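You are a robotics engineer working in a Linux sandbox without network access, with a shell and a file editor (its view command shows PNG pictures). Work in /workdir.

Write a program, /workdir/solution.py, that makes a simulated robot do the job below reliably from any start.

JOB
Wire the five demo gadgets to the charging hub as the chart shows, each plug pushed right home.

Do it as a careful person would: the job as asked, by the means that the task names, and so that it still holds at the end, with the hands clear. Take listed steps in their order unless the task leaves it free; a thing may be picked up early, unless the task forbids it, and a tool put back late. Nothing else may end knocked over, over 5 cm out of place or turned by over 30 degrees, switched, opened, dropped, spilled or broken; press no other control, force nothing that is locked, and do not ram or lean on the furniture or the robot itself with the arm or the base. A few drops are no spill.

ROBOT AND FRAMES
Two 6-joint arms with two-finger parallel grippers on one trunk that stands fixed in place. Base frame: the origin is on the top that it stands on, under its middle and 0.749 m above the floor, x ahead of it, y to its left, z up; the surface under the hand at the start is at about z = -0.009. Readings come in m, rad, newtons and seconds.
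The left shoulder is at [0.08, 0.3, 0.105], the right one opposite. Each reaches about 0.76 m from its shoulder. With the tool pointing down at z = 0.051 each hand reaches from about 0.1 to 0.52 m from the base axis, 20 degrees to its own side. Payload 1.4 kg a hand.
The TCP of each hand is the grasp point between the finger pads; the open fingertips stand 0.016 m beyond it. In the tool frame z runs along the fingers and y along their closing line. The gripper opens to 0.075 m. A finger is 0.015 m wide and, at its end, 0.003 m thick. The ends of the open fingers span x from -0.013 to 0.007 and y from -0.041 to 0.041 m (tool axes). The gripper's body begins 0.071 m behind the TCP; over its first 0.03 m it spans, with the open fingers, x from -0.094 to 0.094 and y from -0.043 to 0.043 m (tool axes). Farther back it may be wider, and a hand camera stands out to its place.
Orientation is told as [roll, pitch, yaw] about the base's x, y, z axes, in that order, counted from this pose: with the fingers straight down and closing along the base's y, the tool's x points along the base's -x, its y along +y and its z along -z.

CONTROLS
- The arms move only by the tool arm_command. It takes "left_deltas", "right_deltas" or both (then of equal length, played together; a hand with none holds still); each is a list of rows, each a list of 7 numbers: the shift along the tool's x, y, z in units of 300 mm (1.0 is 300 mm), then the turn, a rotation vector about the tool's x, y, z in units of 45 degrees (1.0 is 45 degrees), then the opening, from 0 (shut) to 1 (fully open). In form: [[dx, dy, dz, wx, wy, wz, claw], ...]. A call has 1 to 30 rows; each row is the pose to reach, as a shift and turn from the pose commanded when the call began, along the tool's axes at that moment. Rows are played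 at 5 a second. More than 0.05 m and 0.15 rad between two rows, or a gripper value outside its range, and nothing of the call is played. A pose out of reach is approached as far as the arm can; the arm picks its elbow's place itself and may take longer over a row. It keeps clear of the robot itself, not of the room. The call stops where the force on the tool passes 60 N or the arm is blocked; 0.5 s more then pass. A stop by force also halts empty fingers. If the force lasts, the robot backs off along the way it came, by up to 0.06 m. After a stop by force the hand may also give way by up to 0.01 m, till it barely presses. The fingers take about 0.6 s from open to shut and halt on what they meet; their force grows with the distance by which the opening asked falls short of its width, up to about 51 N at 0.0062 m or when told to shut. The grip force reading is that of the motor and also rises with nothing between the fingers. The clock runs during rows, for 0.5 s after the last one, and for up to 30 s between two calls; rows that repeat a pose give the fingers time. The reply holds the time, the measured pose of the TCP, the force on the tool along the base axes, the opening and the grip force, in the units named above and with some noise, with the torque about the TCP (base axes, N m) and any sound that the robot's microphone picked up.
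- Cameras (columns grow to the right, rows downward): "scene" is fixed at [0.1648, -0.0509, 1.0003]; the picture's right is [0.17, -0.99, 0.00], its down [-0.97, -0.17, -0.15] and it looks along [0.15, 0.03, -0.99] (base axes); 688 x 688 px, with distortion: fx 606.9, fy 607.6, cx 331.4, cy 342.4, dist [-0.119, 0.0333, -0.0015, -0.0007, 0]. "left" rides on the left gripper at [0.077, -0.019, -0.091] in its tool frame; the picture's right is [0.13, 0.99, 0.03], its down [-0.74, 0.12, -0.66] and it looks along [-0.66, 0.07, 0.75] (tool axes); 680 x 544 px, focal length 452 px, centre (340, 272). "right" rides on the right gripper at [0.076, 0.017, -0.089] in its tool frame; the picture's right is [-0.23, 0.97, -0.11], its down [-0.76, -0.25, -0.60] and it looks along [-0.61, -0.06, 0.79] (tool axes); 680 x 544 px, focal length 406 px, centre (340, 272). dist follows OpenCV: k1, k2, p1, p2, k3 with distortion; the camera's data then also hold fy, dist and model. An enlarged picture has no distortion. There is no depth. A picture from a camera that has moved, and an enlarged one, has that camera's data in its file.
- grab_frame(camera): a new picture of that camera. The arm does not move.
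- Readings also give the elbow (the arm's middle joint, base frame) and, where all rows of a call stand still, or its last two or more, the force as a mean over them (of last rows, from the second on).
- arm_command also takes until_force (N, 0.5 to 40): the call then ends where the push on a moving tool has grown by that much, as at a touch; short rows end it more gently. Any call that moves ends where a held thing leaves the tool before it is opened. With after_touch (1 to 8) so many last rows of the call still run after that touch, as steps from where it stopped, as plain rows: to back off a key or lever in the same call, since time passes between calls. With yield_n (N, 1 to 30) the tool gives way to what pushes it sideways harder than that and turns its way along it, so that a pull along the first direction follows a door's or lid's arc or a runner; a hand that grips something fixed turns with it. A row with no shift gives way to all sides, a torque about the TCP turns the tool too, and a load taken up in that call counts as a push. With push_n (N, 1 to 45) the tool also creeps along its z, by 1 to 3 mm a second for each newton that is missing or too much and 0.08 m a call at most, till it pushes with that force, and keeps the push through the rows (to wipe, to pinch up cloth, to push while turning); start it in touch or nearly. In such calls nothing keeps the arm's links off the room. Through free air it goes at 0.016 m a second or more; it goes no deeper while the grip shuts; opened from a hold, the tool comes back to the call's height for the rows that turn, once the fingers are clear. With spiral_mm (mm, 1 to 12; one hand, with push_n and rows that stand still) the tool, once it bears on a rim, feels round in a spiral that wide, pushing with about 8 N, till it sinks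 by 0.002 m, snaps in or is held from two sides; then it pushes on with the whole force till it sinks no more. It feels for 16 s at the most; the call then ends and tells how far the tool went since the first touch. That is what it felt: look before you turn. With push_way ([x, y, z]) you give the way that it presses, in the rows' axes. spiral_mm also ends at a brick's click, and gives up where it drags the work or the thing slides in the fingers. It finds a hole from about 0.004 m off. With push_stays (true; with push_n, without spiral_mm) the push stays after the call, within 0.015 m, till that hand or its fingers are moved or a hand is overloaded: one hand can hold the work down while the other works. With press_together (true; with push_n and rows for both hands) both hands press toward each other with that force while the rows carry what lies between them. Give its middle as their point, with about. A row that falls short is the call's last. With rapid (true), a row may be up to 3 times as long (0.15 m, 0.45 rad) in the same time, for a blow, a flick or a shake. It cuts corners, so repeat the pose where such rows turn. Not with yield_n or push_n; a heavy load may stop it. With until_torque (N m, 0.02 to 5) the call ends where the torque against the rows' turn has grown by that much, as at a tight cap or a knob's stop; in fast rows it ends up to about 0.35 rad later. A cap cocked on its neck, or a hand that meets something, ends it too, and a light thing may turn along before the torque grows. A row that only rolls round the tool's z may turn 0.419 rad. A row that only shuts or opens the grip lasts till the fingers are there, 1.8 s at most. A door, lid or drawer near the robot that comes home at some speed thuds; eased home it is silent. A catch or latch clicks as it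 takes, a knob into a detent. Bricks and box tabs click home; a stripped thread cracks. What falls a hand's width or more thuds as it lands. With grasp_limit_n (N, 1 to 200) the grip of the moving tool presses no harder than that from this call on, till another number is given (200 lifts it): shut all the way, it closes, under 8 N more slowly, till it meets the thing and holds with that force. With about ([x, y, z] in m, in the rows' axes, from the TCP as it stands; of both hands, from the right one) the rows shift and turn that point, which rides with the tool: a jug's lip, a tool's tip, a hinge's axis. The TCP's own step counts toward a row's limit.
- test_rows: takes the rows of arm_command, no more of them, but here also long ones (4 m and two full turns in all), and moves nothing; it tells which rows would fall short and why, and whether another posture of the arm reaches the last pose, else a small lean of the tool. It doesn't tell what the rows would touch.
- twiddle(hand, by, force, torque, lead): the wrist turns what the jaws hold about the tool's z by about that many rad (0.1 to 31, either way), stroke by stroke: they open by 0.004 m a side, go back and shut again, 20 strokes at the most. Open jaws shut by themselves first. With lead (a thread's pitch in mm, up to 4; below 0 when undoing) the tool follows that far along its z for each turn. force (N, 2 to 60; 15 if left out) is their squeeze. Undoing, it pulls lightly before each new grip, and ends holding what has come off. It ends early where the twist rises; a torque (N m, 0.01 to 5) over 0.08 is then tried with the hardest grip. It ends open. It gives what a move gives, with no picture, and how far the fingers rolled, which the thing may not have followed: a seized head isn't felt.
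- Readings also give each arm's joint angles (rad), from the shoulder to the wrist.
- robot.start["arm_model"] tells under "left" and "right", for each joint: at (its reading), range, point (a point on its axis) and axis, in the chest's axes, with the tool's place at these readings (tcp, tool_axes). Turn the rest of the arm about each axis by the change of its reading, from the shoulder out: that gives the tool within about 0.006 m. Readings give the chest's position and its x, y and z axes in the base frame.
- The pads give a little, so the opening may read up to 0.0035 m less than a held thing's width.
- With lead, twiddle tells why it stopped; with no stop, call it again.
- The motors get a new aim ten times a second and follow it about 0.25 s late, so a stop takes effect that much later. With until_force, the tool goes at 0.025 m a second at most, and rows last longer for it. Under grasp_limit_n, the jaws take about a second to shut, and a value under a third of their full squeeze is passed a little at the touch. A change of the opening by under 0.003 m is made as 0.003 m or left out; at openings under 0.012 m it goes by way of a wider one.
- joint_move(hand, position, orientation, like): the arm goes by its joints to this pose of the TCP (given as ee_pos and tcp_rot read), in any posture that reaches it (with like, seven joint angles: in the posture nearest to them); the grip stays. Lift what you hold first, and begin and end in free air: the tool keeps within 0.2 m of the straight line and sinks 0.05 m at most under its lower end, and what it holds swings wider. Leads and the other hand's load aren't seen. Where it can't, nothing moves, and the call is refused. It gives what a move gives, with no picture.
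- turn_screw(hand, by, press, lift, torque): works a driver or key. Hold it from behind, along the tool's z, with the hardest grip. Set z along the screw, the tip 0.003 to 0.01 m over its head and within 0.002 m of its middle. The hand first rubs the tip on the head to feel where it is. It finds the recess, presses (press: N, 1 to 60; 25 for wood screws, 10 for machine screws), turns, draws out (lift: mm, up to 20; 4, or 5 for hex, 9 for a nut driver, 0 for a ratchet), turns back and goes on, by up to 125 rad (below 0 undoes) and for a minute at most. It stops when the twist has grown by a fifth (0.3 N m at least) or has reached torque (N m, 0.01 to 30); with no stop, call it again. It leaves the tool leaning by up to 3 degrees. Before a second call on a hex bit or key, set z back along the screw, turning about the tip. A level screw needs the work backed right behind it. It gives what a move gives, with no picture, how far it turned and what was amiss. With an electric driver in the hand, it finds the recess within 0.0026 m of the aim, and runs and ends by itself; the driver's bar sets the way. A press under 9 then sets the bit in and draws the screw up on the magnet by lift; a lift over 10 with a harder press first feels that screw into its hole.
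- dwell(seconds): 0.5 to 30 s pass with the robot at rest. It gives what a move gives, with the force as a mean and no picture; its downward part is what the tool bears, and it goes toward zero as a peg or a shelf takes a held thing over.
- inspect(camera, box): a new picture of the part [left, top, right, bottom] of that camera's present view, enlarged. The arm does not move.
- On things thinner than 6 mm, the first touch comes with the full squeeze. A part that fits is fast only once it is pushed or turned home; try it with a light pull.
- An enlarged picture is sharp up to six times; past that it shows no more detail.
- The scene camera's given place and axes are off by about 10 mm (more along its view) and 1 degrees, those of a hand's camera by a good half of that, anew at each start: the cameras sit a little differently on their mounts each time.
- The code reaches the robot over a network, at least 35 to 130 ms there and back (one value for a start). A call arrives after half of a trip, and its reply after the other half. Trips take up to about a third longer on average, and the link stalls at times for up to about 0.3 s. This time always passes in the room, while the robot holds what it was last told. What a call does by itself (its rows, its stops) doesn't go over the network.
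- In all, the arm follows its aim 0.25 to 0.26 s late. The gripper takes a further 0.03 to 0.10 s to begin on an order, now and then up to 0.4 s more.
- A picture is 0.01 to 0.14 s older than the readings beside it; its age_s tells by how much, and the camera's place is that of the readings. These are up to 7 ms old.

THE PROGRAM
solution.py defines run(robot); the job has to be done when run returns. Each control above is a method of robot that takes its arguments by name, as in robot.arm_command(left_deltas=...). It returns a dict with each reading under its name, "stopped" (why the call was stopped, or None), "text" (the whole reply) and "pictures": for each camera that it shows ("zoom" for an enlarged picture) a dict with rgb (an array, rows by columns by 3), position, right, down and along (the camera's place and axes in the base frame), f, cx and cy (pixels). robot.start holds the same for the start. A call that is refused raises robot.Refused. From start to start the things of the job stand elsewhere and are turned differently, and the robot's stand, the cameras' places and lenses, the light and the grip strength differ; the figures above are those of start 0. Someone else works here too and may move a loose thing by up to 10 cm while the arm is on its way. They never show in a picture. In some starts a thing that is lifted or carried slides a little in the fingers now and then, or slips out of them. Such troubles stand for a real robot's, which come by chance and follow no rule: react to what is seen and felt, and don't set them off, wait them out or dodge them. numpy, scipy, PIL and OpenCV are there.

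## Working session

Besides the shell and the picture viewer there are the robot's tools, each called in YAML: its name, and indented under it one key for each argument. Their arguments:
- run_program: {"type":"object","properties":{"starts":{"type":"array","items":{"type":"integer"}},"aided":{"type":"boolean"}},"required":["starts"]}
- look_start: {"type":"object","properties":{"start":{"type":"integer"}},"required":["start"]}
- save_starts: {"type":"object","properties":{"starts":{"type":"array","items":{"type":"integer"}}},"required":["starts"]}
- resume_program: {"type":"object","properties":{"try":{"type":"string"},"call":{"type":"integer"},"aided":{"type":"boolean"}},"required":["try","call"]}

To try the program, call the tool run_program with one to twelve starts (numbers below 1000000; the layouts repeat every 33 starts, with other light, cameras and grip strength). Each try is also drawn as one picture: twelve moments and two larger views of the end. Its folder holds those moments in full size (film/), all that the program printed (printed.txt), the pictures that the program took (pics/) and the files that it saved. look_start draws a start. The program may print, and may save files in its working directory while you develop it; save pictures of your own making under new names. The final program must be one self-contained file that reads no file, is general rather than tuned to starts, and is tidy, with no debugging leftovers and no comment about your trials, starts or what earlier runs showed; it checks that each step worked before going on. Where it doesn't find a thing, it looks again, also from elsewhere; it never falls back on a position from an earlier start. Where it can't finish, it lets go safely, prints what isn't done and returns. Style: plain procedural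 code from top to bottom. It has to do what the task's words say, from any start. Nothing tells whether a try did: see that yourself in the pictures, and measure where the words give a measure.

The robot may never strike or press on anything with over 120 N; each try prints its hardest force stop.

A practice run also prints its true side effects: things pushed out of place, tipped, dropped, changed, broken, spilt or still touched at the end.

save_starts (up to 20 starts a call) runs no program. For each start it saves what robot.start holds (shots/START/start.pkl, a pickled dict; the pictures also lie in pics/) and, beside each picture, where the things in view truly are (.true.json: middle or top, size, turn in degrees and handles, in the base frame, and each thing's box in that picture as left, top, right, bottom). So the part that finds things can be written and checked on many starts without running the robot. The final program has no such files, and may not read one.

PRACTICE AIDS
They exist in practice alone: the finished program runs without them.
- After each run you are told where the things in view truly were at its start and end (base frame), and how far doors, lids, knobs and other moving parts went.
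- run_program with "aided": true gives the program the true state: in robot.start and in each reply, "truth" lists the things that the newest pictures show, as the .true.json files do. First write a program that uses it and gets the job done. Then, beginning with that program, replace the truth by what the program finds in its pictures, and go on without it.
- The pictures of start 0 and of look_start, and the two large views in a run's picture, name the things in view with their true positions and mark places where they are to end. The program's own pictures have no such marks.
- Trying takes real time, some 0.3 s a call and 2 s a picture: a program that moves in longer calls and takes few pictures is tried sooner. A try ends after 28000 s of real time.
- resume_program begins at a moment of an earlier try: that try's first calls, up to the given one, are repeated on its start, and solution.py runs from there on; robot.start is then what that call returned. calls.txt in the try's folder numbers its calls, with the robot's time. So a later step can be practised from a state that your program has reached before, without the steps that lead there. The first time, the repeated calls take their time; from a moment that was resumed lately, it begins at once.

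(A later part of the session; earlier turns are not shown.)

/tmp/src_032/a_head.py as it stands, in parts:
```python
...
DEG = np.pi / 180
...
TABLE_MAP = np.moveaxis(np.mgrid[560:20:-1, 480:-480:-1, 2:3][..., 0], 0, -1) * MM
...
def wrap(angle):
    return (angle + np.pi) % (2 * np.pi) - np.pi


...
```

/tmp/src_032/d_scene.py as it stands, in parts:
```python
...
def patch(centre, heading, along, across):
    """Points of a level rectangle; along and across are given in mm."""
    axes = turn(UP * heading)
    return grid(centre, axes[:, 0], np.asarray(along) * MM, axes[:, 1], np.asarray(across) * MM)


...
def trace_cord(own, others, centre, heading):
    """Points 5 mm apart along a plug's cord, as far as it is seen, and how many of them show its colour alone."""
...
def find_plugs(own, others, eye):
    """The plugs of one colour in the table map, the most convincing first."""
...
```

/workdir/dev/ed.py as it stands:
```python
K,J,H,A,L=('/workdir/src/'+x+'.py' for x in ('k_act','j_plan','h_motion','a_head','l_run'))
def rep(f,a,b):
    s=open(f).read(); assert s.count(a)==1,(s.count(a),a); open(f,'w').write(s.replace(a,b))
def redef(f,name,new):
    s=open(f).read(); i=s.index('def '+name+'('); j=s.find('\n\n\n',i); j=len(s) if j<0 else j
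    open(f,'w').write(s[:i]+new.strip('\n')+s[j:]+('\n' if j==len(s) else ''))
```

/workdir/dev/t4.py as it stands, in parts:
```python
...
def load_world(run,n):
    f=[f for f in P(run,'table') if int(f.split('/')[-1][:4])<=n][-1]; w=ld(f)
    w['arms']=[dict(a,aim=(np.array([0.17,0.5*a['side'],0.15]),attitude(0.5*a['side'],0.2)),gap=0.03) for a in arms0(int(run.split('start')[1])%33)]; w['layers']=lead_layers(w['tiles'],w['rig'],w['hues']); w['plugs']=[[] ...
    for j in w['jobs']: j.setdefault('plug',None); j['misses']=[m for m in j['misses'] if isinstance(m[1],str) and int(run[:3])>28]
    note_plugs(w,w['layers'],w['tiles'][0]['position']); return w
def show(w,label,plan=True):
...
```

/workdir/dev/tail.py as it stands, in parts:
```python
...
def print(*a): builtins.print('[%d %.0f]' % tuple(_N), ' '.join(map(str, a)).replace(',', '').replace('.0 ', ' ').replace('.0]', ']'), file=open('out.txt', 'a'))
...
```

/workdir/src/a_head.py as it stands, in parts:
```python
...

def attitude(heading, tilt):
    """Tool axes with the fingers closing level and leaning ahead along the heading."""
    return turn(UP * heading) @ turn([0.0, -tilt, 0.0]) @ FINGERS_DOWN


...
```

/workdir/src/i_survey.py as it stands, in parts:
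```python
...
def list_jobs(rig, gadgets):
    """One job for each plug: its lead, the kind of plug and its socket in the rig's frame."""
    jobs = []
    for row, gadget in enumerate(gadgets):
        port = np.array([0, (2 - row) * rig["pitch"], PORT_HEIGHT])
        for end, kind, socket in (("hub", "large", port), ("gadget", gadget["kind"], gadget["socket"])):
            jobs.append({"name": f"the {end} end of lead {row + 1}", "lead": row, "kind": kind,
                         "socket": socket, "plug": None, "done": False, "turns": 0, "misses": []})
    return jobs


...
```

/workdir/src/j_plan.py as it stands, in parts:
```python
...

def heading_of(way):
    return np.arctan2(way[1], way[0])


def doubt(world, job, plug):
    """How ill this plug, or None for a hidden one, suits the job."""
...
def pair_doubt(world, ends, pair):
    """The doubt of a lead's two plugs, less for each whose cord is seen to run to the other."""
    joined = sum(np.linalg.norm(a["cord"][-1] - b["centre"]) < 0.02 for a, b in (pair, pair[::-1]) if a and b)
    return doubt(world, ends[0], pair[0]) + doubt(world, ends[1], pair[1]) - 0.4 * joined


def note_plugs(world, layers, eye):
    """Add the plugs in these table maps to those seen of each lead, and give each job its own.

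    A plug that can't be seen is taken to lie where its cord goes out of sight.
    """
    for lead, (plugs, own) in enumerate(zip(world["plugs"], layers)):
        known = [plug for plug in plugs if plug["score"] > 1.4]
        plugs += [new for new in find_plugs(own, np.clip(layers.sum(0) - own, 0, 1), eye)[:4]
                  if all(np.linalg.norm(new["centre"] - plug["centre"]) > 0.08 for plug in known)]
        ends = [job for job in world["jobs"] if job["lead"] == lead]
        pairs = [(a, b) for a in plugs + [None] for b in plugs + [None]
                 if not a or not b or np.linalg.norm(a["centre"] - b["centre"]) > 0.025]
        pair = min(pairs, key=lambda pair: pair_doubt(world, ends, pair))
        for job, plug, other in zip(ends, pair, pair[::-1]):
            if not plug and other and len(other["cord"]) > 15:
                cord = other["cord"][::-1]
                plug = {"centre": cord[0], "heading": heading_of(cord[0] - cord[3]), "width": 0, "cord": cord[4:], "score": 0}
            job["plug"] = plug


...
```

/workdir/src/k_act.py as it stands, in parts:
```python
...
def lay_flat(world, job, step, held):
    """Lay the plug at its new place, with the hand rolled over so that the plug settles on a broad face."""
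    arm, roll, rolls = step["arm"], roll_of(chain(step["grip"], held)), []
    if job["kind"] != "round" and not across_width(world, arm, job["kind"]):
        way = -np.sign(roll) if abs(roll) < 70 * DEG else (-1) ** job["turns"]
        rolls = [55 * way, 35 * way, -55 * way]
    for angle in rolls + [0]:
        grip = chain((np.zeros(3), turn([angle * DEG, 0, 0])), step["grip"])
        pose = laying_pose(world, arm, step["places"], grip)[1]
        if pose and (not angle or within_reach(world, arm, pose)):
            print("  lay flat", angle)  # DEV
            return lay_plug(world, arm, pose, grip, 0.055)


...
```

View /tmp/v.png

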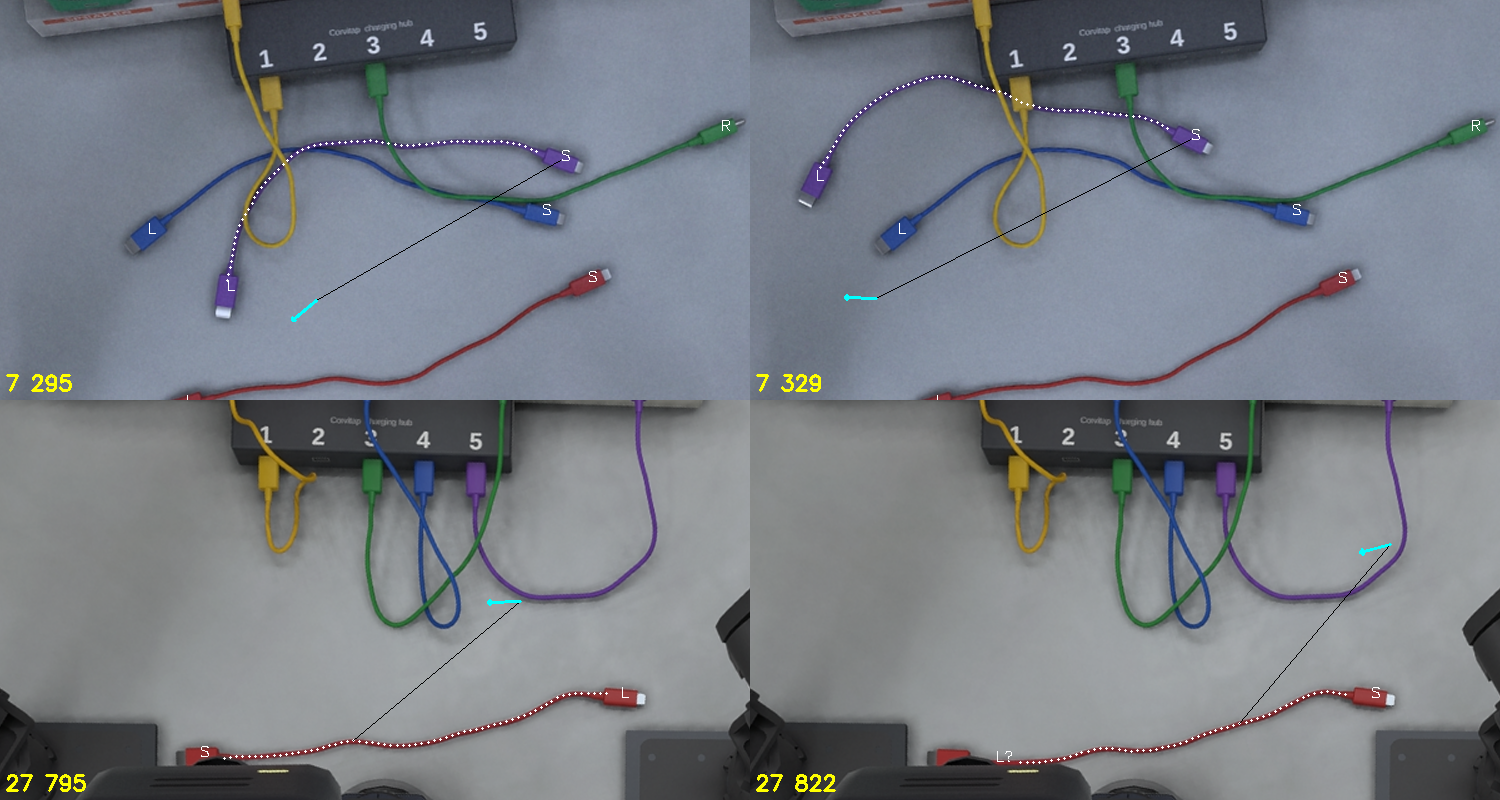

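```bash
cd /workdir && cat dev/brief.py lg.sh; python3 dev/brief.py 032_start27 032_start7; ./lg.sh 032_start27 'ORDER|lean|RESULT' 210 | awk '$1>=790' | head -70
```

```text
"""brief.py RUN.. : one token per step"""
import re,sys,subprocess
for run in sys.argv[1:]:
    out=subprocess.run(['python3','/workdir/dev/sum.py',run],capture_output=True,text=True).stdout.splitlines()[1:]
    s=''; last=None
    for l in out:
        w=l.split(); name=w[1][0]+w[2][0].upper()
        ev=[x for x in w[5:-1] if not re.match(r'h-?\d|\||HOME|spot0.[67]|refit0.[56]',x)]
        ev=[re.sub(r'MISSED\d+','m',x) for x in ev]; n=sum(x=='|' for x in w)
        s+=(f' | {w[0]} {name}' if name!=last else '')+f' {w[3][0]}{w[4][0]}'+('('+','.join(ev)+')' if ev else '')+('+' if w[-1]=='T' else ''); last=name
    print(run[4:],s)
#!/bin/bash
# lg.sh RUN_startN [exclude-regex]
sed -n '/JOB/,$p' runs/$1/out.txt | grep -v -E "^\[[0-9 ]+\] +(${2:-XXXX})" | sed -E 's/^\[([0-9]+) [0-9]+\] +/\1 /; s/RESULT.* (True|False)/=> \1/' | cut -c1-${3:-220}
start27  | 52 yL sl | 81 yR sl | 113 bL tr tr tl pr+ | 239 yL pr+ | 284 yR tr pl(refit0.46)+ | 375 pS sl pr(nospot) pr+ | 455 pL pr(STOPPED,gap0.0) pr+ | 516 gL sr pr+ | 593 gR tl tl sl pl+ | 743 bS pr(poor)+ | 795 rS tr(STOPPED) | 822 rL tl(STOPPED,STOPPED) tr dl(TIGHT,TIGHT) | 933 rS sl sr | 1002 rL tl NN NN NN NN | 1128 rS NN NN NN NN
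start7  | 76 yL dl | 108 gL sl | 138 yL pl+ | 177 gR sr | 209 yR pl+ | 251 gL pr+ | 301 pS dl sl(spot0.59/0.52) | 375 pL tl tr | 430 pS sr sl(gap-66.0) | 481 bL sl pr+ | 564 bS tr sr pl+ | 672 gR pr+ | 736 pS pr | 749 pL sr(gap-68.8) sr(gap-74.5) sl(gap105.6) sr(gap-73.3) | 887 rL pr+ | 930 rS pl(gap10.2)+ | 984 pL sr(gap-66.7,STOPPED) sr(gap-66.6) tr sr(gap-66.4) pr sr(gap-66.5) dr | 1206 pS tr | 1239 pL sl(gap-69.5) | 1271 pS pr(gap4.2,poor) pr(refit0.07) pr(gap0.0,poor,poor,nosock,poor,poor) pr(refit0.08) pr(refit0.46,gap0.0,poor,nosock)
795 JOB red small turn 0 ([82 154] 85 13.3 1.4) truth ([128 -182 -2] -94 90) ('tug' 'right' 3 [0 -20 0] ([206 -112] 91.0))
798 cord at 9 0.76
805 STOPPED ["(row 2: the arm would meet the robot's body; short by 0.005 m and 0 "] [86 21 14]
805 lower [-0.3 0.5 35.5] [35.5 31 25.8 19.9 18.8 18.7] [-0.1 0.5 18.7] 14.7
806 cord gap 0.2
822 JOB red large turn 0 ([78 117] 84 0 0.0) truth ([74 151 -3] 88 90) ('tug' 'left' 3.11 [31 -0 177] ([186 -92] -81.0))
825 cord at 18 0.74
826 STOPPED ["(row 3: the arm would meet the robot's body; short by 0.004 m and 0.01"] [70 38 40]
832 STOPPED ["(row 1: the arm would meet the robot's body; short by 0.003 m and 0 "] [69 41 17]
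832 lower [-0.9 -0.5 39.5] [39.5 35.7 30.5 24.6 22.1 22.1] [-0.2 0 22.1] 13.2
833 cord gap 0.4
859 JOB red large turn 1 ([79 118] 84 0 0.0) truth ([74 151 -3] 90 90) ('tug' 'right' 3.28 [0 -20 0] ([184 -9] 100.0))
862 cord at 9.5 0.76
869 lower [1.2 0.1 31.2] [31.2 27.5 21.8 21.5 21.1 20.8] [-0.3 0 20.8] 11.9
870 cord gap 0.0
876 LOOK WITH HANDS
897 JOB red large turn 2 ([121 -228] -92 13.6 1.39) truth ([72 150 -3] 80 90) ('drag' 'left' 3.61 [0 -38 0] ([184 183] -93.0))
897 TIGHT ROUTE [33.5 35.5 35.5 37.5 37.5]
901 GOT CLEAR
901 TIGHT ROUTE [33.5 35.5 35.5 37.5 37.5]
904 spot [18 -11 4] [20 -5 -0] 0.89 0.69
907 refit [-4.6 0.4 3.9] [-0.3 1.3 -0.3] 0.88
915 lower [-0.6 0.1 7] [7 7.1 3.2 3.4 3 3 2.8 2.7] [-0.2 -1 2.7] 8.0
923 lower [1.9 1.1 32] [32 25.5 21.7 20.9 20.6] [1 -1.5 20.6] 10.7
933 JOB red small turn 1 ([197 167] -15 12.8 1.6) truth ([188 168 -2] -15 90) ('shift' 'left' 1.15 [0 -20 0] ([202 161] 20.0))
936 spot [-1 -9 -3] [-2 -3 1] 0.91 0.69
937 out of reach
956 JOB red small turn 2 ([197 167] -15 12.8 1.6) truth ([188 168 -2] -15 90) ('shift' 'right' 1.85 [0 0 0] ([233 66] -40.0))
959 spot [-7 1 -1] [-16 2 -1] 0.91 0.82
962 refit [1.1 -0.1 1] [-2.4 -0.1 0.6] 0.77
969 lower [-0.5 -1.4 12.6] [12.6 12.2 9.6 5.9 5.9 5.8 5.6] [0.3 2.2 5.6] 8.2
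970 lay flat 0
980 lower [-1.2 0.7 24.1] [24.1 23 22.6 22.5 22.1] [-0.4 1 22.1] 12.0
1002 JOB red large turn 3 ([77 66] 179 0 0.0) truth ([23 180 -3] 56 90) ('tug' 'left' 2.76 [0 0 180] ([224 32] 18.0))
1005 cord at 5.5 0.76
1011 lower [0.2 -0.7 33.7] [33.7 28.7 23.1 19.1 18.8] [-0.2 0.1 18.8] 7.7
1012 cord gap 1.3
1019 lower [-0.2 -0 32.1] [32.1 28.6 22.5 18.4 18] [0.5 -0.9 18] 8.0
1025 LOOK WITH HANDS
1044 NO PLAN the hub end of lead 2
1044 JOB red large turn 4 ([42 69] 130 0 0.0) truth ([41 160 -3] 92 90) None
1046 LOOK WITH HANDS
1065 NO PLAN the hub end of lead 2
1065 JOB red large turn 7 ([41 68] 132 0 0.0) truth ([41 160 -3] 92 90) None
1067 LOOK WITH HANDS
1086 NO PLAN the hub end of lead 2
1086 JOB red large turn 10 ([42 69] 132 0 0.0) truth ([41 160 -3] 92 90) None
1088 LOOK WITH HANDS
1107 NO PLAN the hub end of lead 2
1107 JOB red large turn 13 ([41 69] 131 0 0.0) truth ([41 160 -3] 92 90) None
1109 LOOK WITH HANDS
1128 NO PLAN the gadget end of lead 2
1128 JOB red small turn 3 ([278 5] -45 13.4 1.35) truth ([291 17 -2] -47 90) None
1130 LOOK WITH HANDS
1149 NO PLAN the gadget end of lead 2
1149 JOB red small turn 6 ([279 5] -44 13.5 1.36) truth ([291 17 -2] -47 90) None
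1151 LOOK WITH HANDS
1170 NO PLAN the gadget end of lead 2
1170 JOB red small turn 9 ([278 5] -46 13.6 1.37) truth ([291 17 -2] -47 90) None
1172 LOOK WITH HANDS
1191 NO PLAN the gadget end of lead 2
1191 JOB red small turn 12 ([278 5] -45 13.6 1.36) truth ([291 17 -2] -47 90) None
1193 Not plugged in: the hub end of lead 2.
1193 Not plugged in: the gadget end of lead 2.
```

```bash
cd /workdir && cat > dev/roll.py <<'E'
import glob,re,sys
for run in sorted(sum((glob.glob(f'/workdir/runs/{r}_start*') for r in sys.argv[1:]),[])):
    try: L=open(run+'/out.txt').read().splitlines()
    except: continue
    H={}; cur=None; done=[]
    for l in L:
        m=re.match(r'\[(\d+) \d+\] +(.*)',l)
        if not m: continue
        n,t=m.groups(); w=t.split()
        if w[0]=='JOB':
            a=re.search(r"\('([a-z ]+)' '(\w+)'",t); cur=w[1][0]+w[2][0].upper()
            H.setdefault(cur,[]).append(f" {n}{'A' if any(d[0]==cur[0] for d in done) else 'F'}:"+(a.group(1)[0] if a else 'N'))
        elif w[0]=='spot' and cur: H[cur].append('r'+re.findall(r'\[([^\]]*)\]',t)[1].split()[0])
        elif t.startswith('gap odd') : H[cur].append('odd'+w[2])
        elif t.startswith('gap edge') : H[cur].append('EDGE')
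        elif t.startswith('lay flat') and w[2]!='0': H[cur].append('lay'+w[2])
        elif w[0]=='RESULT' and w[-1]=='True': done.append(cur); H[cur].append('+')
    for k,v in H.items():
        if k[1]!='R' and any(x.startswith(('odd','EDGE','lay')) or (x[0]=='r' and abs(float(x[1:]))>38) for x in v): print(run[14:],k,','.join(v))
E
python3 dev/roll.py 029 031 032
```

```text
029_start0 pS  447A:t, 468A:t, 483A:t, 504A:s,r0,lay[-0], 528A:s,r24,lay[2], 551A:s,r22,lay[-0], 574A:s,r23,lay[2], 597A:s,r22,lay[-0], 657A:s,r21,lay[-0]
029_start17 pL  218F:s,r1,lay[-0], 242F:p,r-1, 280F:p,r-0,+
029_start2 yL  114F:s,r-1,lay[0], 138F:p,r-1,+
029_start2 pS  287A:t, 311A:t, 328A:t, 352A:s,r1,lay[0], 380A:s,r11,lay[0], 553A:p,r10,+
029_start2 rS  441A:s,r-3,lay[0], 466A:p,r-1,+
029_start25 gL  33F:s,r2,lay[-0], 56F:s,r-7,lay[0], 80F:p,r-5, 134F:t, 156F:p,r4,+
029_start25 pL  437F:p,r5, 475F:s,r-62,EDGE,lay[90, 499F:s,r-72,EDGE,lay[-90, 519F:s,r-69,EDGE,lay[90, 542F:s,r-71,EDGE,lay[-90, 563F:s,r-69, 601F:t, 671F:p,r-11,+
029_start25 rL  625F:t, 642F:t, 649F:t, 756F:s,r-2,lay[0], 777F:p,r5,+
029_start31 pL  324F:s,r-1,lay[-0], 347F:p,r-2,+
029_start31 pS  377A:t, 399A:s,r-1,lay[0], 423A:s,r-6,lay[-0], 446A:p,r-1,+
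029_start5 pL  163F:p,r2, 168F:p,r1, 193F:s,r-4, 358F:t, 410F:s,r107, 480F:t, 512F:s,r107, 563F:t, 598F:t
029_start5 rL  228F:p,r-1, 253F:p,r-0, 281F:s,r-1, 378F:s,r1,lay[0], 435F:p,r-2, 487F:s,r-2, 537F:p,r-2, 573F:s,r-2, 704F:s,r0,lay[0]
031_start0 pS  515A:t, 544A:s,r-54, 571A:p,r-8, 584A:s,r-5, 612A:p,r3,+
031_start14 yL  340F:s,r2, 375F:p,r-2, 386F:p,r48, 396F:p,r-39, 659F:s,r-36, 772F:p,r-21,+
031_start14 pL  411F:t, 433F:s,r116,lay55, 488F:s,r-6, 854F:p,r22,+
031_start5 pS  285A:t, 323A:t, 353A:s,r-14, 366A:s,r-15, 396A:t, 430A:s,r-13,EDGE,lay-55, 530A:s,r81,EDGE,lay-55, 556A:p,r2, 1643A:t
031_start7 bS  519A:p,r-68, 530A:s,r114, 574A:s,r115, 621A:t, 649A:p,r-57
031_start7 pS  660A:s,r-3, 691A:s,r94,EDGE,lay55, 723A:s,r94,EDGE,lay-55, 751A:p,r23, 855A:s,r96,EDGE,lay-55, 888A:s,r-89,EDGE,lay55, 924A:s,r95,EDGE,lay-55, 1078A:p,r17, 1155A:s,r-85,EDGE,lay-55, 1185A:s,r88,EDGE,lay55
032_start31 gL  53F:s,r21,odd7.3,lay-55.0, 81F:p,r-2,+
032_start7 pS  301F:d,r0, 337F:s,r-20, 430F:s,r116, 446F:s,r-51,odd7.4,lay-55.0, 736F:p,r107, 1206F:t, 1271F:p,r-13, 1322F:p,r-1, 1356F:p,r-1, 1426F:p,r-0, 1459F:p,r-1
032_start7 pL  375F:t, 397F:t, 749F:s,r-69,odd7.4,lay55.0, 784F:s,r-74,odd7.4,lay55, 821F:s,r105,odd7,lay-55, 854F:s,r-73,odd7.4,lay55, 984F:s,r-67,odd7.4,lay55.0, 1018F:s,r-66,odd7.4,lay55.0, 1054F:t, 1087F:s,r-66,odd9.9,lay55.0, 1122F:p,r-66, 1133F:s,r-66,odd7.4,lay55.0, 1171F:d,r-2, 1239F:s,r-70,odd7,lay55.0
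```

```bash
cd /workdir && python3 dev/t4.py 032_start27 52 1128 032_start7 76 745
```

```text
TIGHT ROUTE [57.7, 57.1, 43.8, 35.6, 29.4]
27 52 yl -4.5< yr -3.2< rs 3.9< gl 1.1< bl -2.1<y ps -4.2< => y ('shift', 'left', 1.94, -12.0) 1.5
27 1128 rl 36.0< rs 23.0< => r None 0.0
7 76 yl -5.3< yr -3.2< rl 2.0< gl -1.6<y gr -3.2<y bl 2.2<p ps 0.4< => y ('drag', 'left', 4.2, 12.0) 1.1
7 745 rl 5.9<p pl -0.1< => p ('shift', 'right', 1.23, 0.0) 1.3
```

View /tmp/v.png

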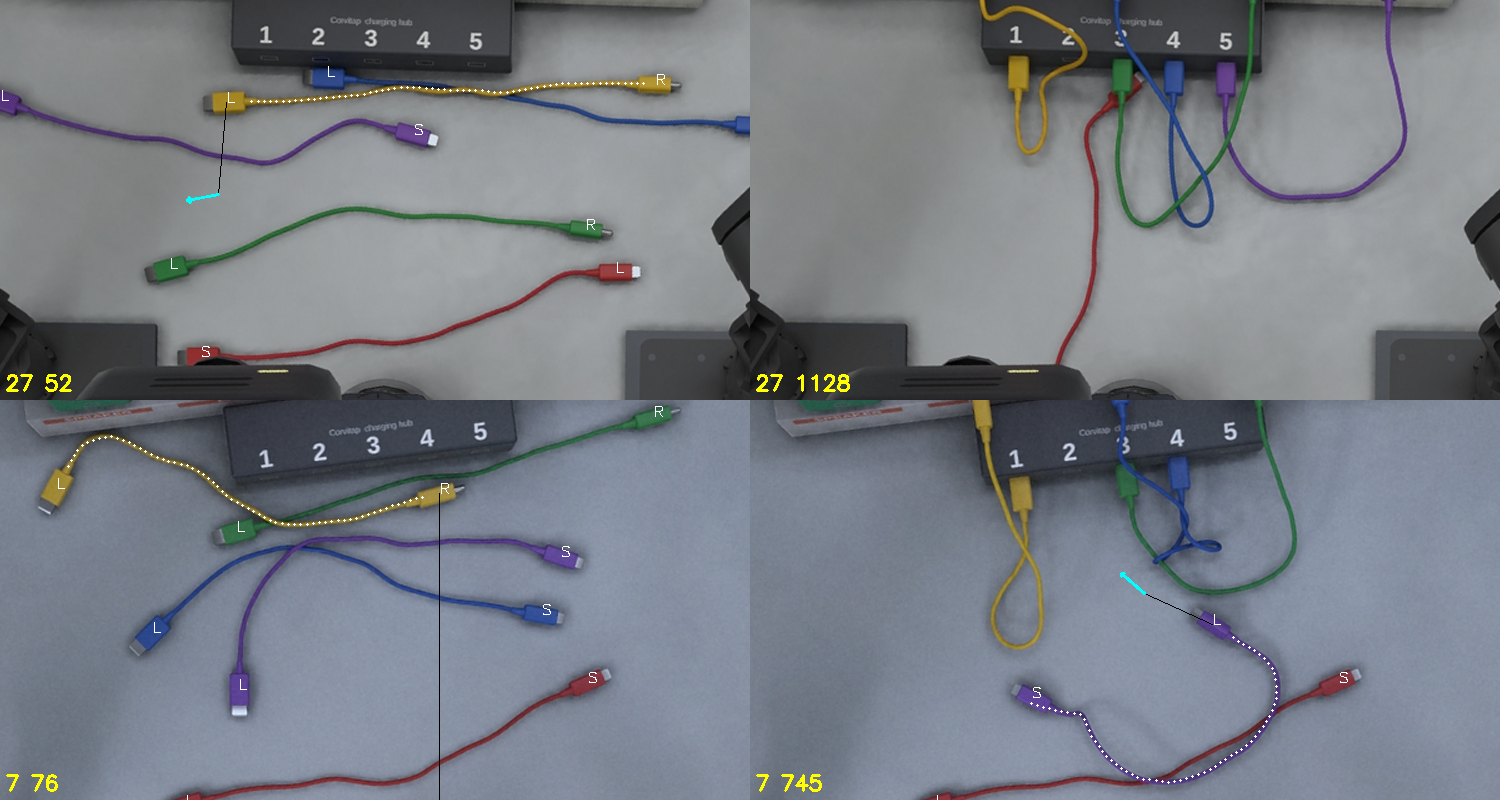

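```bash
cd /workdir && sed -n '/^def table_cells/,$p' src/d_scene.py | sed -n '/^def lead_layers/,$p'; grep -n "^def " src/d_scene.py src/e_rig.py src/f_hand.py
```

```text
def lead_layers(tiles, rig, hues):
    """Table maps of the leads' colours, without the riser and without broad coloured things."""
    image = mosaic(tiles, TABLE_MAP)
    shares = 255 * image / (image.sum(2, keepdims=True) + 1)
    ground = cv2.medianBlur(shares.astype(np.uint8), 61)
    distinct = np.abs(shares - ground).sum(2) > 20
    in_front = (TABLE_MAP - rig["origin"]) @ rig["axes"][:, 0] < 0.06
    return colour_masks(image, hues) * (distinct & in_front)


def lead_hues(tiles, rig, printed):
    """The hues of the leads on the table that are nearest to those printed on the chart."""
    hue, saturation = hue_and_saturation(mosaic(tiles, TABLE_MAP))
    hues = []
    for shade, layer in zip(printed, lead_layers(tiles, rig, printed)):
        apart = (hue[(layer > 0) & (saturation > 0.4) & (np.abs(TABLE_MAP[..., 1]) < 0.28)] - shade + 180) % 360 - 180
        hues.append(shade + np.median(apart) if len(apart) > 100 else shade)
    return hues
src/d_scene.py:3:def hue_and_saturation(image):
src/d_scene.py:14:def colour_masks(image, hues, palest=0.2):
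src/d_scene.py:21:def find_hub(tiles):
src/d_scene.py:55:def table_cells(points):
src/d_scene.py:60:def read_map(layer, points):
src/d_scene.py:65:def patch(centre, heading, along, across):
src/d_scene.py:71:def plug_template():
src/d_scene.py:81:def match_plug(layer, spot):
src/d_scene.py:93:def measure_plug(own, centre, heading):
src/d_scene.py:107:def trace_cord(own, others, centre, heading):
src/d_scene.py:126:def find_plugs(own, others, eye):
src/d_scene.py:147:def lead_layers(tiles, rig, hues):
src/d_scene.py:157:def lead_hues(tiles, rig, printed):
src/e_rig.py:3:def gripper_mask(picture, margin):
src/e_rig.py:17:def cord_mask(picture):
src/e_rig.py:26:def lean_of_hand(picture, rig):
src/e_rig.py:54:def socket_edge(kind):
src/e_rig.py:66:def socket_scores(image, step, kind, scales, unseen=False):
src/e_rig.py:83:def find_socket(picture, rig, kind, scale, expected, reach, hidden=None):
src/e_rig.py:114:def on_face(rig, eye, seen, point):
src/e_rig.py:120:def find_ports(picture, rig):
src/f_hand.py:1:def body_points(size):
src/f_hand.py:11:def outline(picture, body, p, R):
src/f_hand.py:23:def colour_edges(image, mask, pixels, normals, reach):
src/f_hand.py:39:def fit_outline(picture, mask, reaches, size, start, prior, spread, hidden=None):
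src/f_hand.py:73:def fit_plug(picture, hue, *details):
src/f_hand.py:85:def thickest_spot(picture, mask, crossing, expected, radius):
src/f_hand.py:100:def fingertip_offset(pictures, gap):
```

```bash
cd /workdir && sed -n 55,145p src/d_scene.py
```

```text
def table_cells(points):
    """Places of points in the table map, as (column, row)."""
    return (TABLE_MAP[0, 0] - points)[..., 1::-1] / MM


def read_map(layer, points):
    cells = table_cells(points)
    return ndimage.map_coordinates(layer, [cells[..., 1], cells[..., 0]], order=1)


def patch(centre, heading, along, across):
    """Points of a level rectangle; along and across are given in mm."""
    axes = turn(UP * heading)
    return grid(centre, axes[:, 0], np.asarray(along) * MM, axes[:, 1], np.asarray(across) * MM)


def plug_template():
    """Weights that favour a plug's body with the cord behind it and nothing of its colour round it."""
    along, across = np.mgrid[-32:21, -14:15]
    across = np.abs(across)
    parts = [((np.abs(along) <= 11) & (across <= 5), 1.0), ((along < -13) & (across <= 1), 0.6),
             ((along > 14) & (across <= 7), -0.6), ((along < -15) & (across >= 5) & (across <= 8), -0.5),
             ((np.abs(along) <= 11) & (across >= 10), -0.4)]
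    return sum(weight * part / part.sum() for part, weight in parts).astype(np.float32)


def match_plug(layer, spot):
    """Score, middle and heading of the plug that best explains the colour round a spot."""
    template, best = plug_template(), (-1, None, None)
    for heading in np.arange(0, 360, 5) * DEG:
        points = patch(spot, heading, np.arange(-40, 29), np.arange(-20, 21))
        scores = cv2.matchTemplate(sample(layer, table_cells(points)), template, cv2.TM_CCORR)
        row, column = np.unravel_index(scores.argmax(), scores.shape)
        if scores[row, column] > best[0]:
            best = scores[row, column], points[row + 32, column + 14], heading
    return best


def measure_plug(own, centre, heading):
    """Middle, heading and width of a plug from the two flanks of its body."""
    along, across = np.arange(-8, 9), np.arange(-11, 11.1, 0.5)
    for _ in range(2):
        cover = read_map(own, patch(centre, heading, along, across)) > 0.5
        widths = cover.sum(1)
        full = widths >= np.percentile(widths, 70) - 2
        middles = cover @ across / np.maximum(widths, 1)
        slope = np.polyfit(along[full], middles[full], 1)[0] if np.ptp(along[full]) > 10 else 0.0
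        centre = patch(centre, heading, [0], [np.median(middles[full] - slope * along[full])])[0, 0]
        heading = wrap(heading + np.clip(slope, -0.15, 0.15))
    return centre, heading, widths[full].mean() * 0.5 * MM


def trace_cord(own, others, centre, heading):
    """Points 5 mm apart along a plug's cord, as far as it is seen, and how many of them show its colour alone."""
    points, seen, hidden, length = [patch(centre, heading, [-20], [0])[0, 0]], 0, 0, 1
    turns = np.arange(-165, 166, 5) * DEG
    ahead = cv2.circle(own.copy(), table_cells(centre).round().astype(int), 17, 0, -1)
    while len(points) < 64 and hidden < 9:
        ways = -np.column_stack([np.cos(heading + turns), np.sin(heading + turns), 0 * turns])
        probes = points[-1] + ways[:, None] * (np.arange(3, 12, 2) * MM)[:, None]
        shown, crossed = read_map(ahead, probes).mean(1), read_map(others, probes).mean(1)
        k = np.argmax(shown + 0.3 * crossed - np.minimum(0.25 * turns ** 2, 0.35))
        heading += turns[k]
        points.append(points[-1] + 5 * MM * ways[k])
        cv2.line(ahead, *table_cells(np.array([points[-3:][0], points[-2]])).round().astype(int), 0, 5)
        hidden = 0 if shown[k] > 0.4 else hidden + (1 if crossed[k] > 0.3 else 3)
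        length = length if hidden else len(points)
        seen += shown[k] > 0.4 and read_map(own, patch(points[-1], heading, [0], [-5, 5])).max() < 0.3
    return np.array(points[:length]), seen


def find_plugs(own, others, eye):
    """The plugs of one colour in the table map, the most convincing first."""
    smooth = cv2.GaussianBlur(own, (0, 0), 4)
    peaks = (smooth == cv2.dilate(smooth, np.ones((13, 13)))) & (smooth > 0.5)
    layer = cv2.GaussianBlur(own + 0.35 * others, (0, 0), 1.5)
    plugs = []
    for spot in TABLE_MAP[peaks][np.argsort(-smooth[peaks])[:16]]:
        score, centre, heading = match_plug(layer, spot)
        if score < 0.9:
            continue
        centre, heading, width = measure_plug(own, centre, heading)
        cord, seen = trace_cord(own, others, centre, heading)
        slant = abs((eye - centre) @ turn(UP * heading)[:, 1]) / (eye - centre)[2]
        if seen >= 6:
            plugs.append({"centre": centre, "heading": heading, "width": width - 0.005 * slant, "cord": cord,
                          "score": score + 0.006 * min(seen, 42)})
    plugs.sort(key=lambda plug: -plug["score"])
    return [plug for k, plug in enumerate(plugs)
            if all(np.linalg.norm(plug["centre"] - other["centre"]) > 0.014 for other in plugs[:k])]
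```

```bash
cd /workdir && python3 - <<'E'
exec(open('dev/ed.py').read())
D='/workdir/src/d_scene.py'
rep(D,'''def lead_layers(''','''def hidden_plug(cord):
    """Stands for a plug that can't be seen: it is taken to lie where this cord begins."""
    return {"centre": cord[0], "heading": heading_of(cord[0] - cord[3]), "width": 0, "cord": cord[4:], "score": 0}


def longest_cord(own, others):
    """Points along the longest stretch of a cord, for a lead of which no plug is seen."""
    labels = cv2.connectedComponents((own * (np.abs(TABLE_MAP[..., 1]) < 0.33) > 0.5).astype(np.uint8))[1]
    traces = [([], 0)]
    for label in 1 + np.argsort(-np.bincount(labels.ravel())[1:])[:4]:
        points = TABLE_MAP[labels == label]
        end = points[np.linalg.norm(points - points.mean(0), axis=1).argmax()]
        heading = heading_of(end - points[np.linalg.norm(points - end, axis=1) < 0.015].mean(0))
        traces.append(trace_cord(own, others, patch(end, heading, [20], [0])[0, 0], heading))
    return max(traces, key=lambda trace: trace[1])[0]


def lead_layers(''')
rep(J,'''def heading_of(way):
    return np.arctan2(way[1], way[0])


''','')
rep(A,'''def attitude(''','''def heading_of(way):
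    return np.arctan2(way[1], way[0])


def attitude(''')
redef(J,'note_plugs','''
def note_plugs(world, layers, eye):
    """Add the plugs in these table maps to those seen of each lead, and give each job its own."""
    for lead, (plugs, own) in enumerate(zip(world["plugs"], layers)):
        others, known = np.clip(layers.sum(0) - own, 0, 1), [plug for plug in plugs if plug["score"] > 1.4]
        plugs += [new for new in find_plugs(own, others, eye)[:4]
                  if all(np.linalg.norm(new["centre"] - plug["centre"]) > 0.08 for plug in known)]
        ends = [job for job in world["jobs"] if job["lead"] == lead]
        pairs = [(a, b) for a in plugs + [None] for b in plugs + [None]
                 if not a or not b or np.linalg.norm(a["centre"] - b["centre"]) > 0.025]
        pair = min(pairs, key=lambda pair: pair_doubt(world, ends, pair))
        if not any(pair):
            cord = longest_cord(world["layers"][lead], world["layers"].sum(0) - world["layers"][lead])
            if len(cord) > 20:
                pair = min(itertools.permutations((hidden_plug(cord), None)), key=lambda pair: pair_doubt(world, ends, pair))
        for job, plug, other in zip(ends, pair, pair[::-1]):
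            job["plug"] = hidden_plug(other["cord"][::-1]) if not plug and other and len(other["cord"]) > 15 else plug
''')
rep(K,'''        way = -np.sign(roll) if abs(roll) < 70 * DEG else (-1) ** job["turns"]
''','''        way = -np.sign(wrap(2 * roll)) * (-1) ** job["rollings"]
        job["rollings"] += 1
''')
rep('/workdir/src/i_survey.py','"turns": 0, "misses": []','"turns": 0, "rollings": 0, "misses": []')
E
python3 dev/t4.py 032_start27 1128 && cat dev/mock.py && ./build.sh && timeout 500 python3 dev/mock.py | tail -5
```

```text
27 1128 rl 3.0<yg rs -2.0<g => r ('tug', 'left', 2.97, 0.0) 1.1
"""Smoke test of solution.py's control flow with a fake robot and faked perception results."""
import pickle,os,sys,random,numpy as np
os.makedirs('/tmp/mock',exist_ok=True); os.chdir('/tmp/mock'); os.system('rm -f /tmp/mock/*')
G={'__name__':'x'}; exec(compile(open('/workdir/solution.py').read(),'/workdir/solution.py','exec'),G)
G['dump']=lambda *a:None
random.seed(int(sys.argv[1]) if len(sys.argv)>1 else 0)
D=pickle.load(open('/workdir/runs/017_start0/D.pkl','rb')); S=D['start']
Rot=G['Rotation']
class Robot:
    start=S
    class Refused(Exception): pass
    def __init__(s):
        s.A={n:G['make_arm'](s,n) for n in('left','right')}; s.t=0; s.w=0.0141
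    def reply(s,text=''):
        r=dict(S,t=s.t,text=text,stopped=None)
        for n,a in s.A.items():
            r[n+'_ee_pos']=a['p'].tolist(); r[n+'_tcp_rot']=Rot.from_matrix(a['R']@G['FINGERS_DOWN']).as_euler('xyz').tolist(); r[n+'_gripper_width']=a['gap']
        return r
    def arm_command(s,**k):
        for n,a in s.A.items():
            rows=k.get(n+'_deltas')
            if rows is None: continue
            assert 1<=len(rows)<=30
            x=np.vstack([np.zeros(7),rows]); assert (x[:,6]>=0).all() and (x[:,6]<=1).all()
            assert np.linalg.norm(np.diff(x[:,:3],axis=0),axis=1).max()*0.3<0.05
            W=Rot.from_rotvec(x[:,3:6]*np.pi/4); assert (W[:-1].inv()*W[1:]).magnitude().max()<0.15
            a['p'],a['R']=a['p']+a['R']@x[-1,:3]*0.3,a['R']@W[-1].as_matrix(); a['gap']=x[-1,6]*0.075 or s.w; s.t+=0.5+0.2*len(rows)
        return s.reply('heard: snap' if random.random()<0.15 else 'heard: pop' if random.random()<0.005 else '')
    def test_rows(s,**k):
        (n,rows),=k.items(); assert 1<=len(rows)<=30
        return {'text':n[:-7]+' hand would fall short' if random.random()<0.05 else 'ok'}
    def dwell(s,**k): return s.reply()
    def cam(s,c): return S['pictures']['scene'] if c=='scene' else G['moved'](s.A[c]['camera'],(s.A[c]['p'],s.A[c]['R']))
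    def grab_frame(s,camera): return {'text':'','pictures':{camera:s.cam(camera)}}
    def inspect(s,camera,box): return {'text':'','pictures':{'zoom':D['chart'] if camera=='scene' else s.cam(camera)}}
R=Robot()
def fake(name,f,real=2):
    o=G[name]; n=[0]
    def g(*a,**k):
        n[0]+=1
        if n[0]<=real or random.random()<0.01: o(*a,**k)
        return f(*a,**k)
    G[name]=g
def cache(name,key):
    o=G[name]; c={}
    def g(*a):
        k=key(*a)
        if k not in c: c[k]=o(*a)
        return c[k]
    G[name]=g
ok=lambda p=0.93: random.random()<p
fake('take_tiles',lambda *a:D['tiles'])
cache('lead_layers',lambda t,*a:len(t)); cache('find_plugs',lambda o,*a:float(o.sum()))
fake('fingertip_offset',lambda *a:np.zeros(3)); fake('lean_of_hand',lambda *a:np.zeros(3))
fake('find_ports',lambda p,rig:(rig['origin']+[0,0,0.019],0.9),1)
fake('find_socket',lambda p,rig,kind,sc,e,*a:(e,0.9-0.1*random.random() if ok() else 0.3))
ref=pickle.load(open('/workdir/dev/ref.pkl','rb'))
fake('read_label',lambda p,rig,s:ref[[1,2,-1,0,-2].index(round((s-rig['origin'])@rig['axes'][:,1]/0.105))])
def fp(p,m,size,start,*a,**k):
    return (*start,0.9 if ok(0.96) else 0.1)
fake('fit_plug',fp,5)
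_co=G['carry_out']
def co(w,j,*a): R.w={'round':0.0100,'small':0.012,'large':0.0143}[j['kind']]; return _co(w,j,*a)
G['carry_out']=co
def ts(p,m,c,e,r): return e if ok() else None
fake('thickest_spot',ts)
def tc(*a): R.w=0.003; return ok(0.7)
fake('take_cord',tc,9)
fake('wound_up',lambda arm,pose,*a:(pose[0]-arm['lag'],pose[1]),30)
fake('seated_share',lambda *a:1.0 if ok(0.995) else 0.0,3)
G['LIMIT']=1e9; G['GADGETS_FIRST']=0
G['run'](R)
os.system("grep -c . out.txt 2>/dev/null && grep -E 'RESULT|Not|OUT OF|TIGHT|LOOK' out.txt | cut -c1-60 | awk '{print $3,$NF}' | sort | uniq -c")
      1 Not 2.
      2 Not 3.
      2 Not 5.
     97 RESULT False
      5 RESULT True
```

```bash
cd /workdir && rm -rf /tmp/src_033 && cp -r src /tmp/src_033 && df -h /workdir | tail -1
```

```text
/dev/vda        252G   15G   68G  18% /
```

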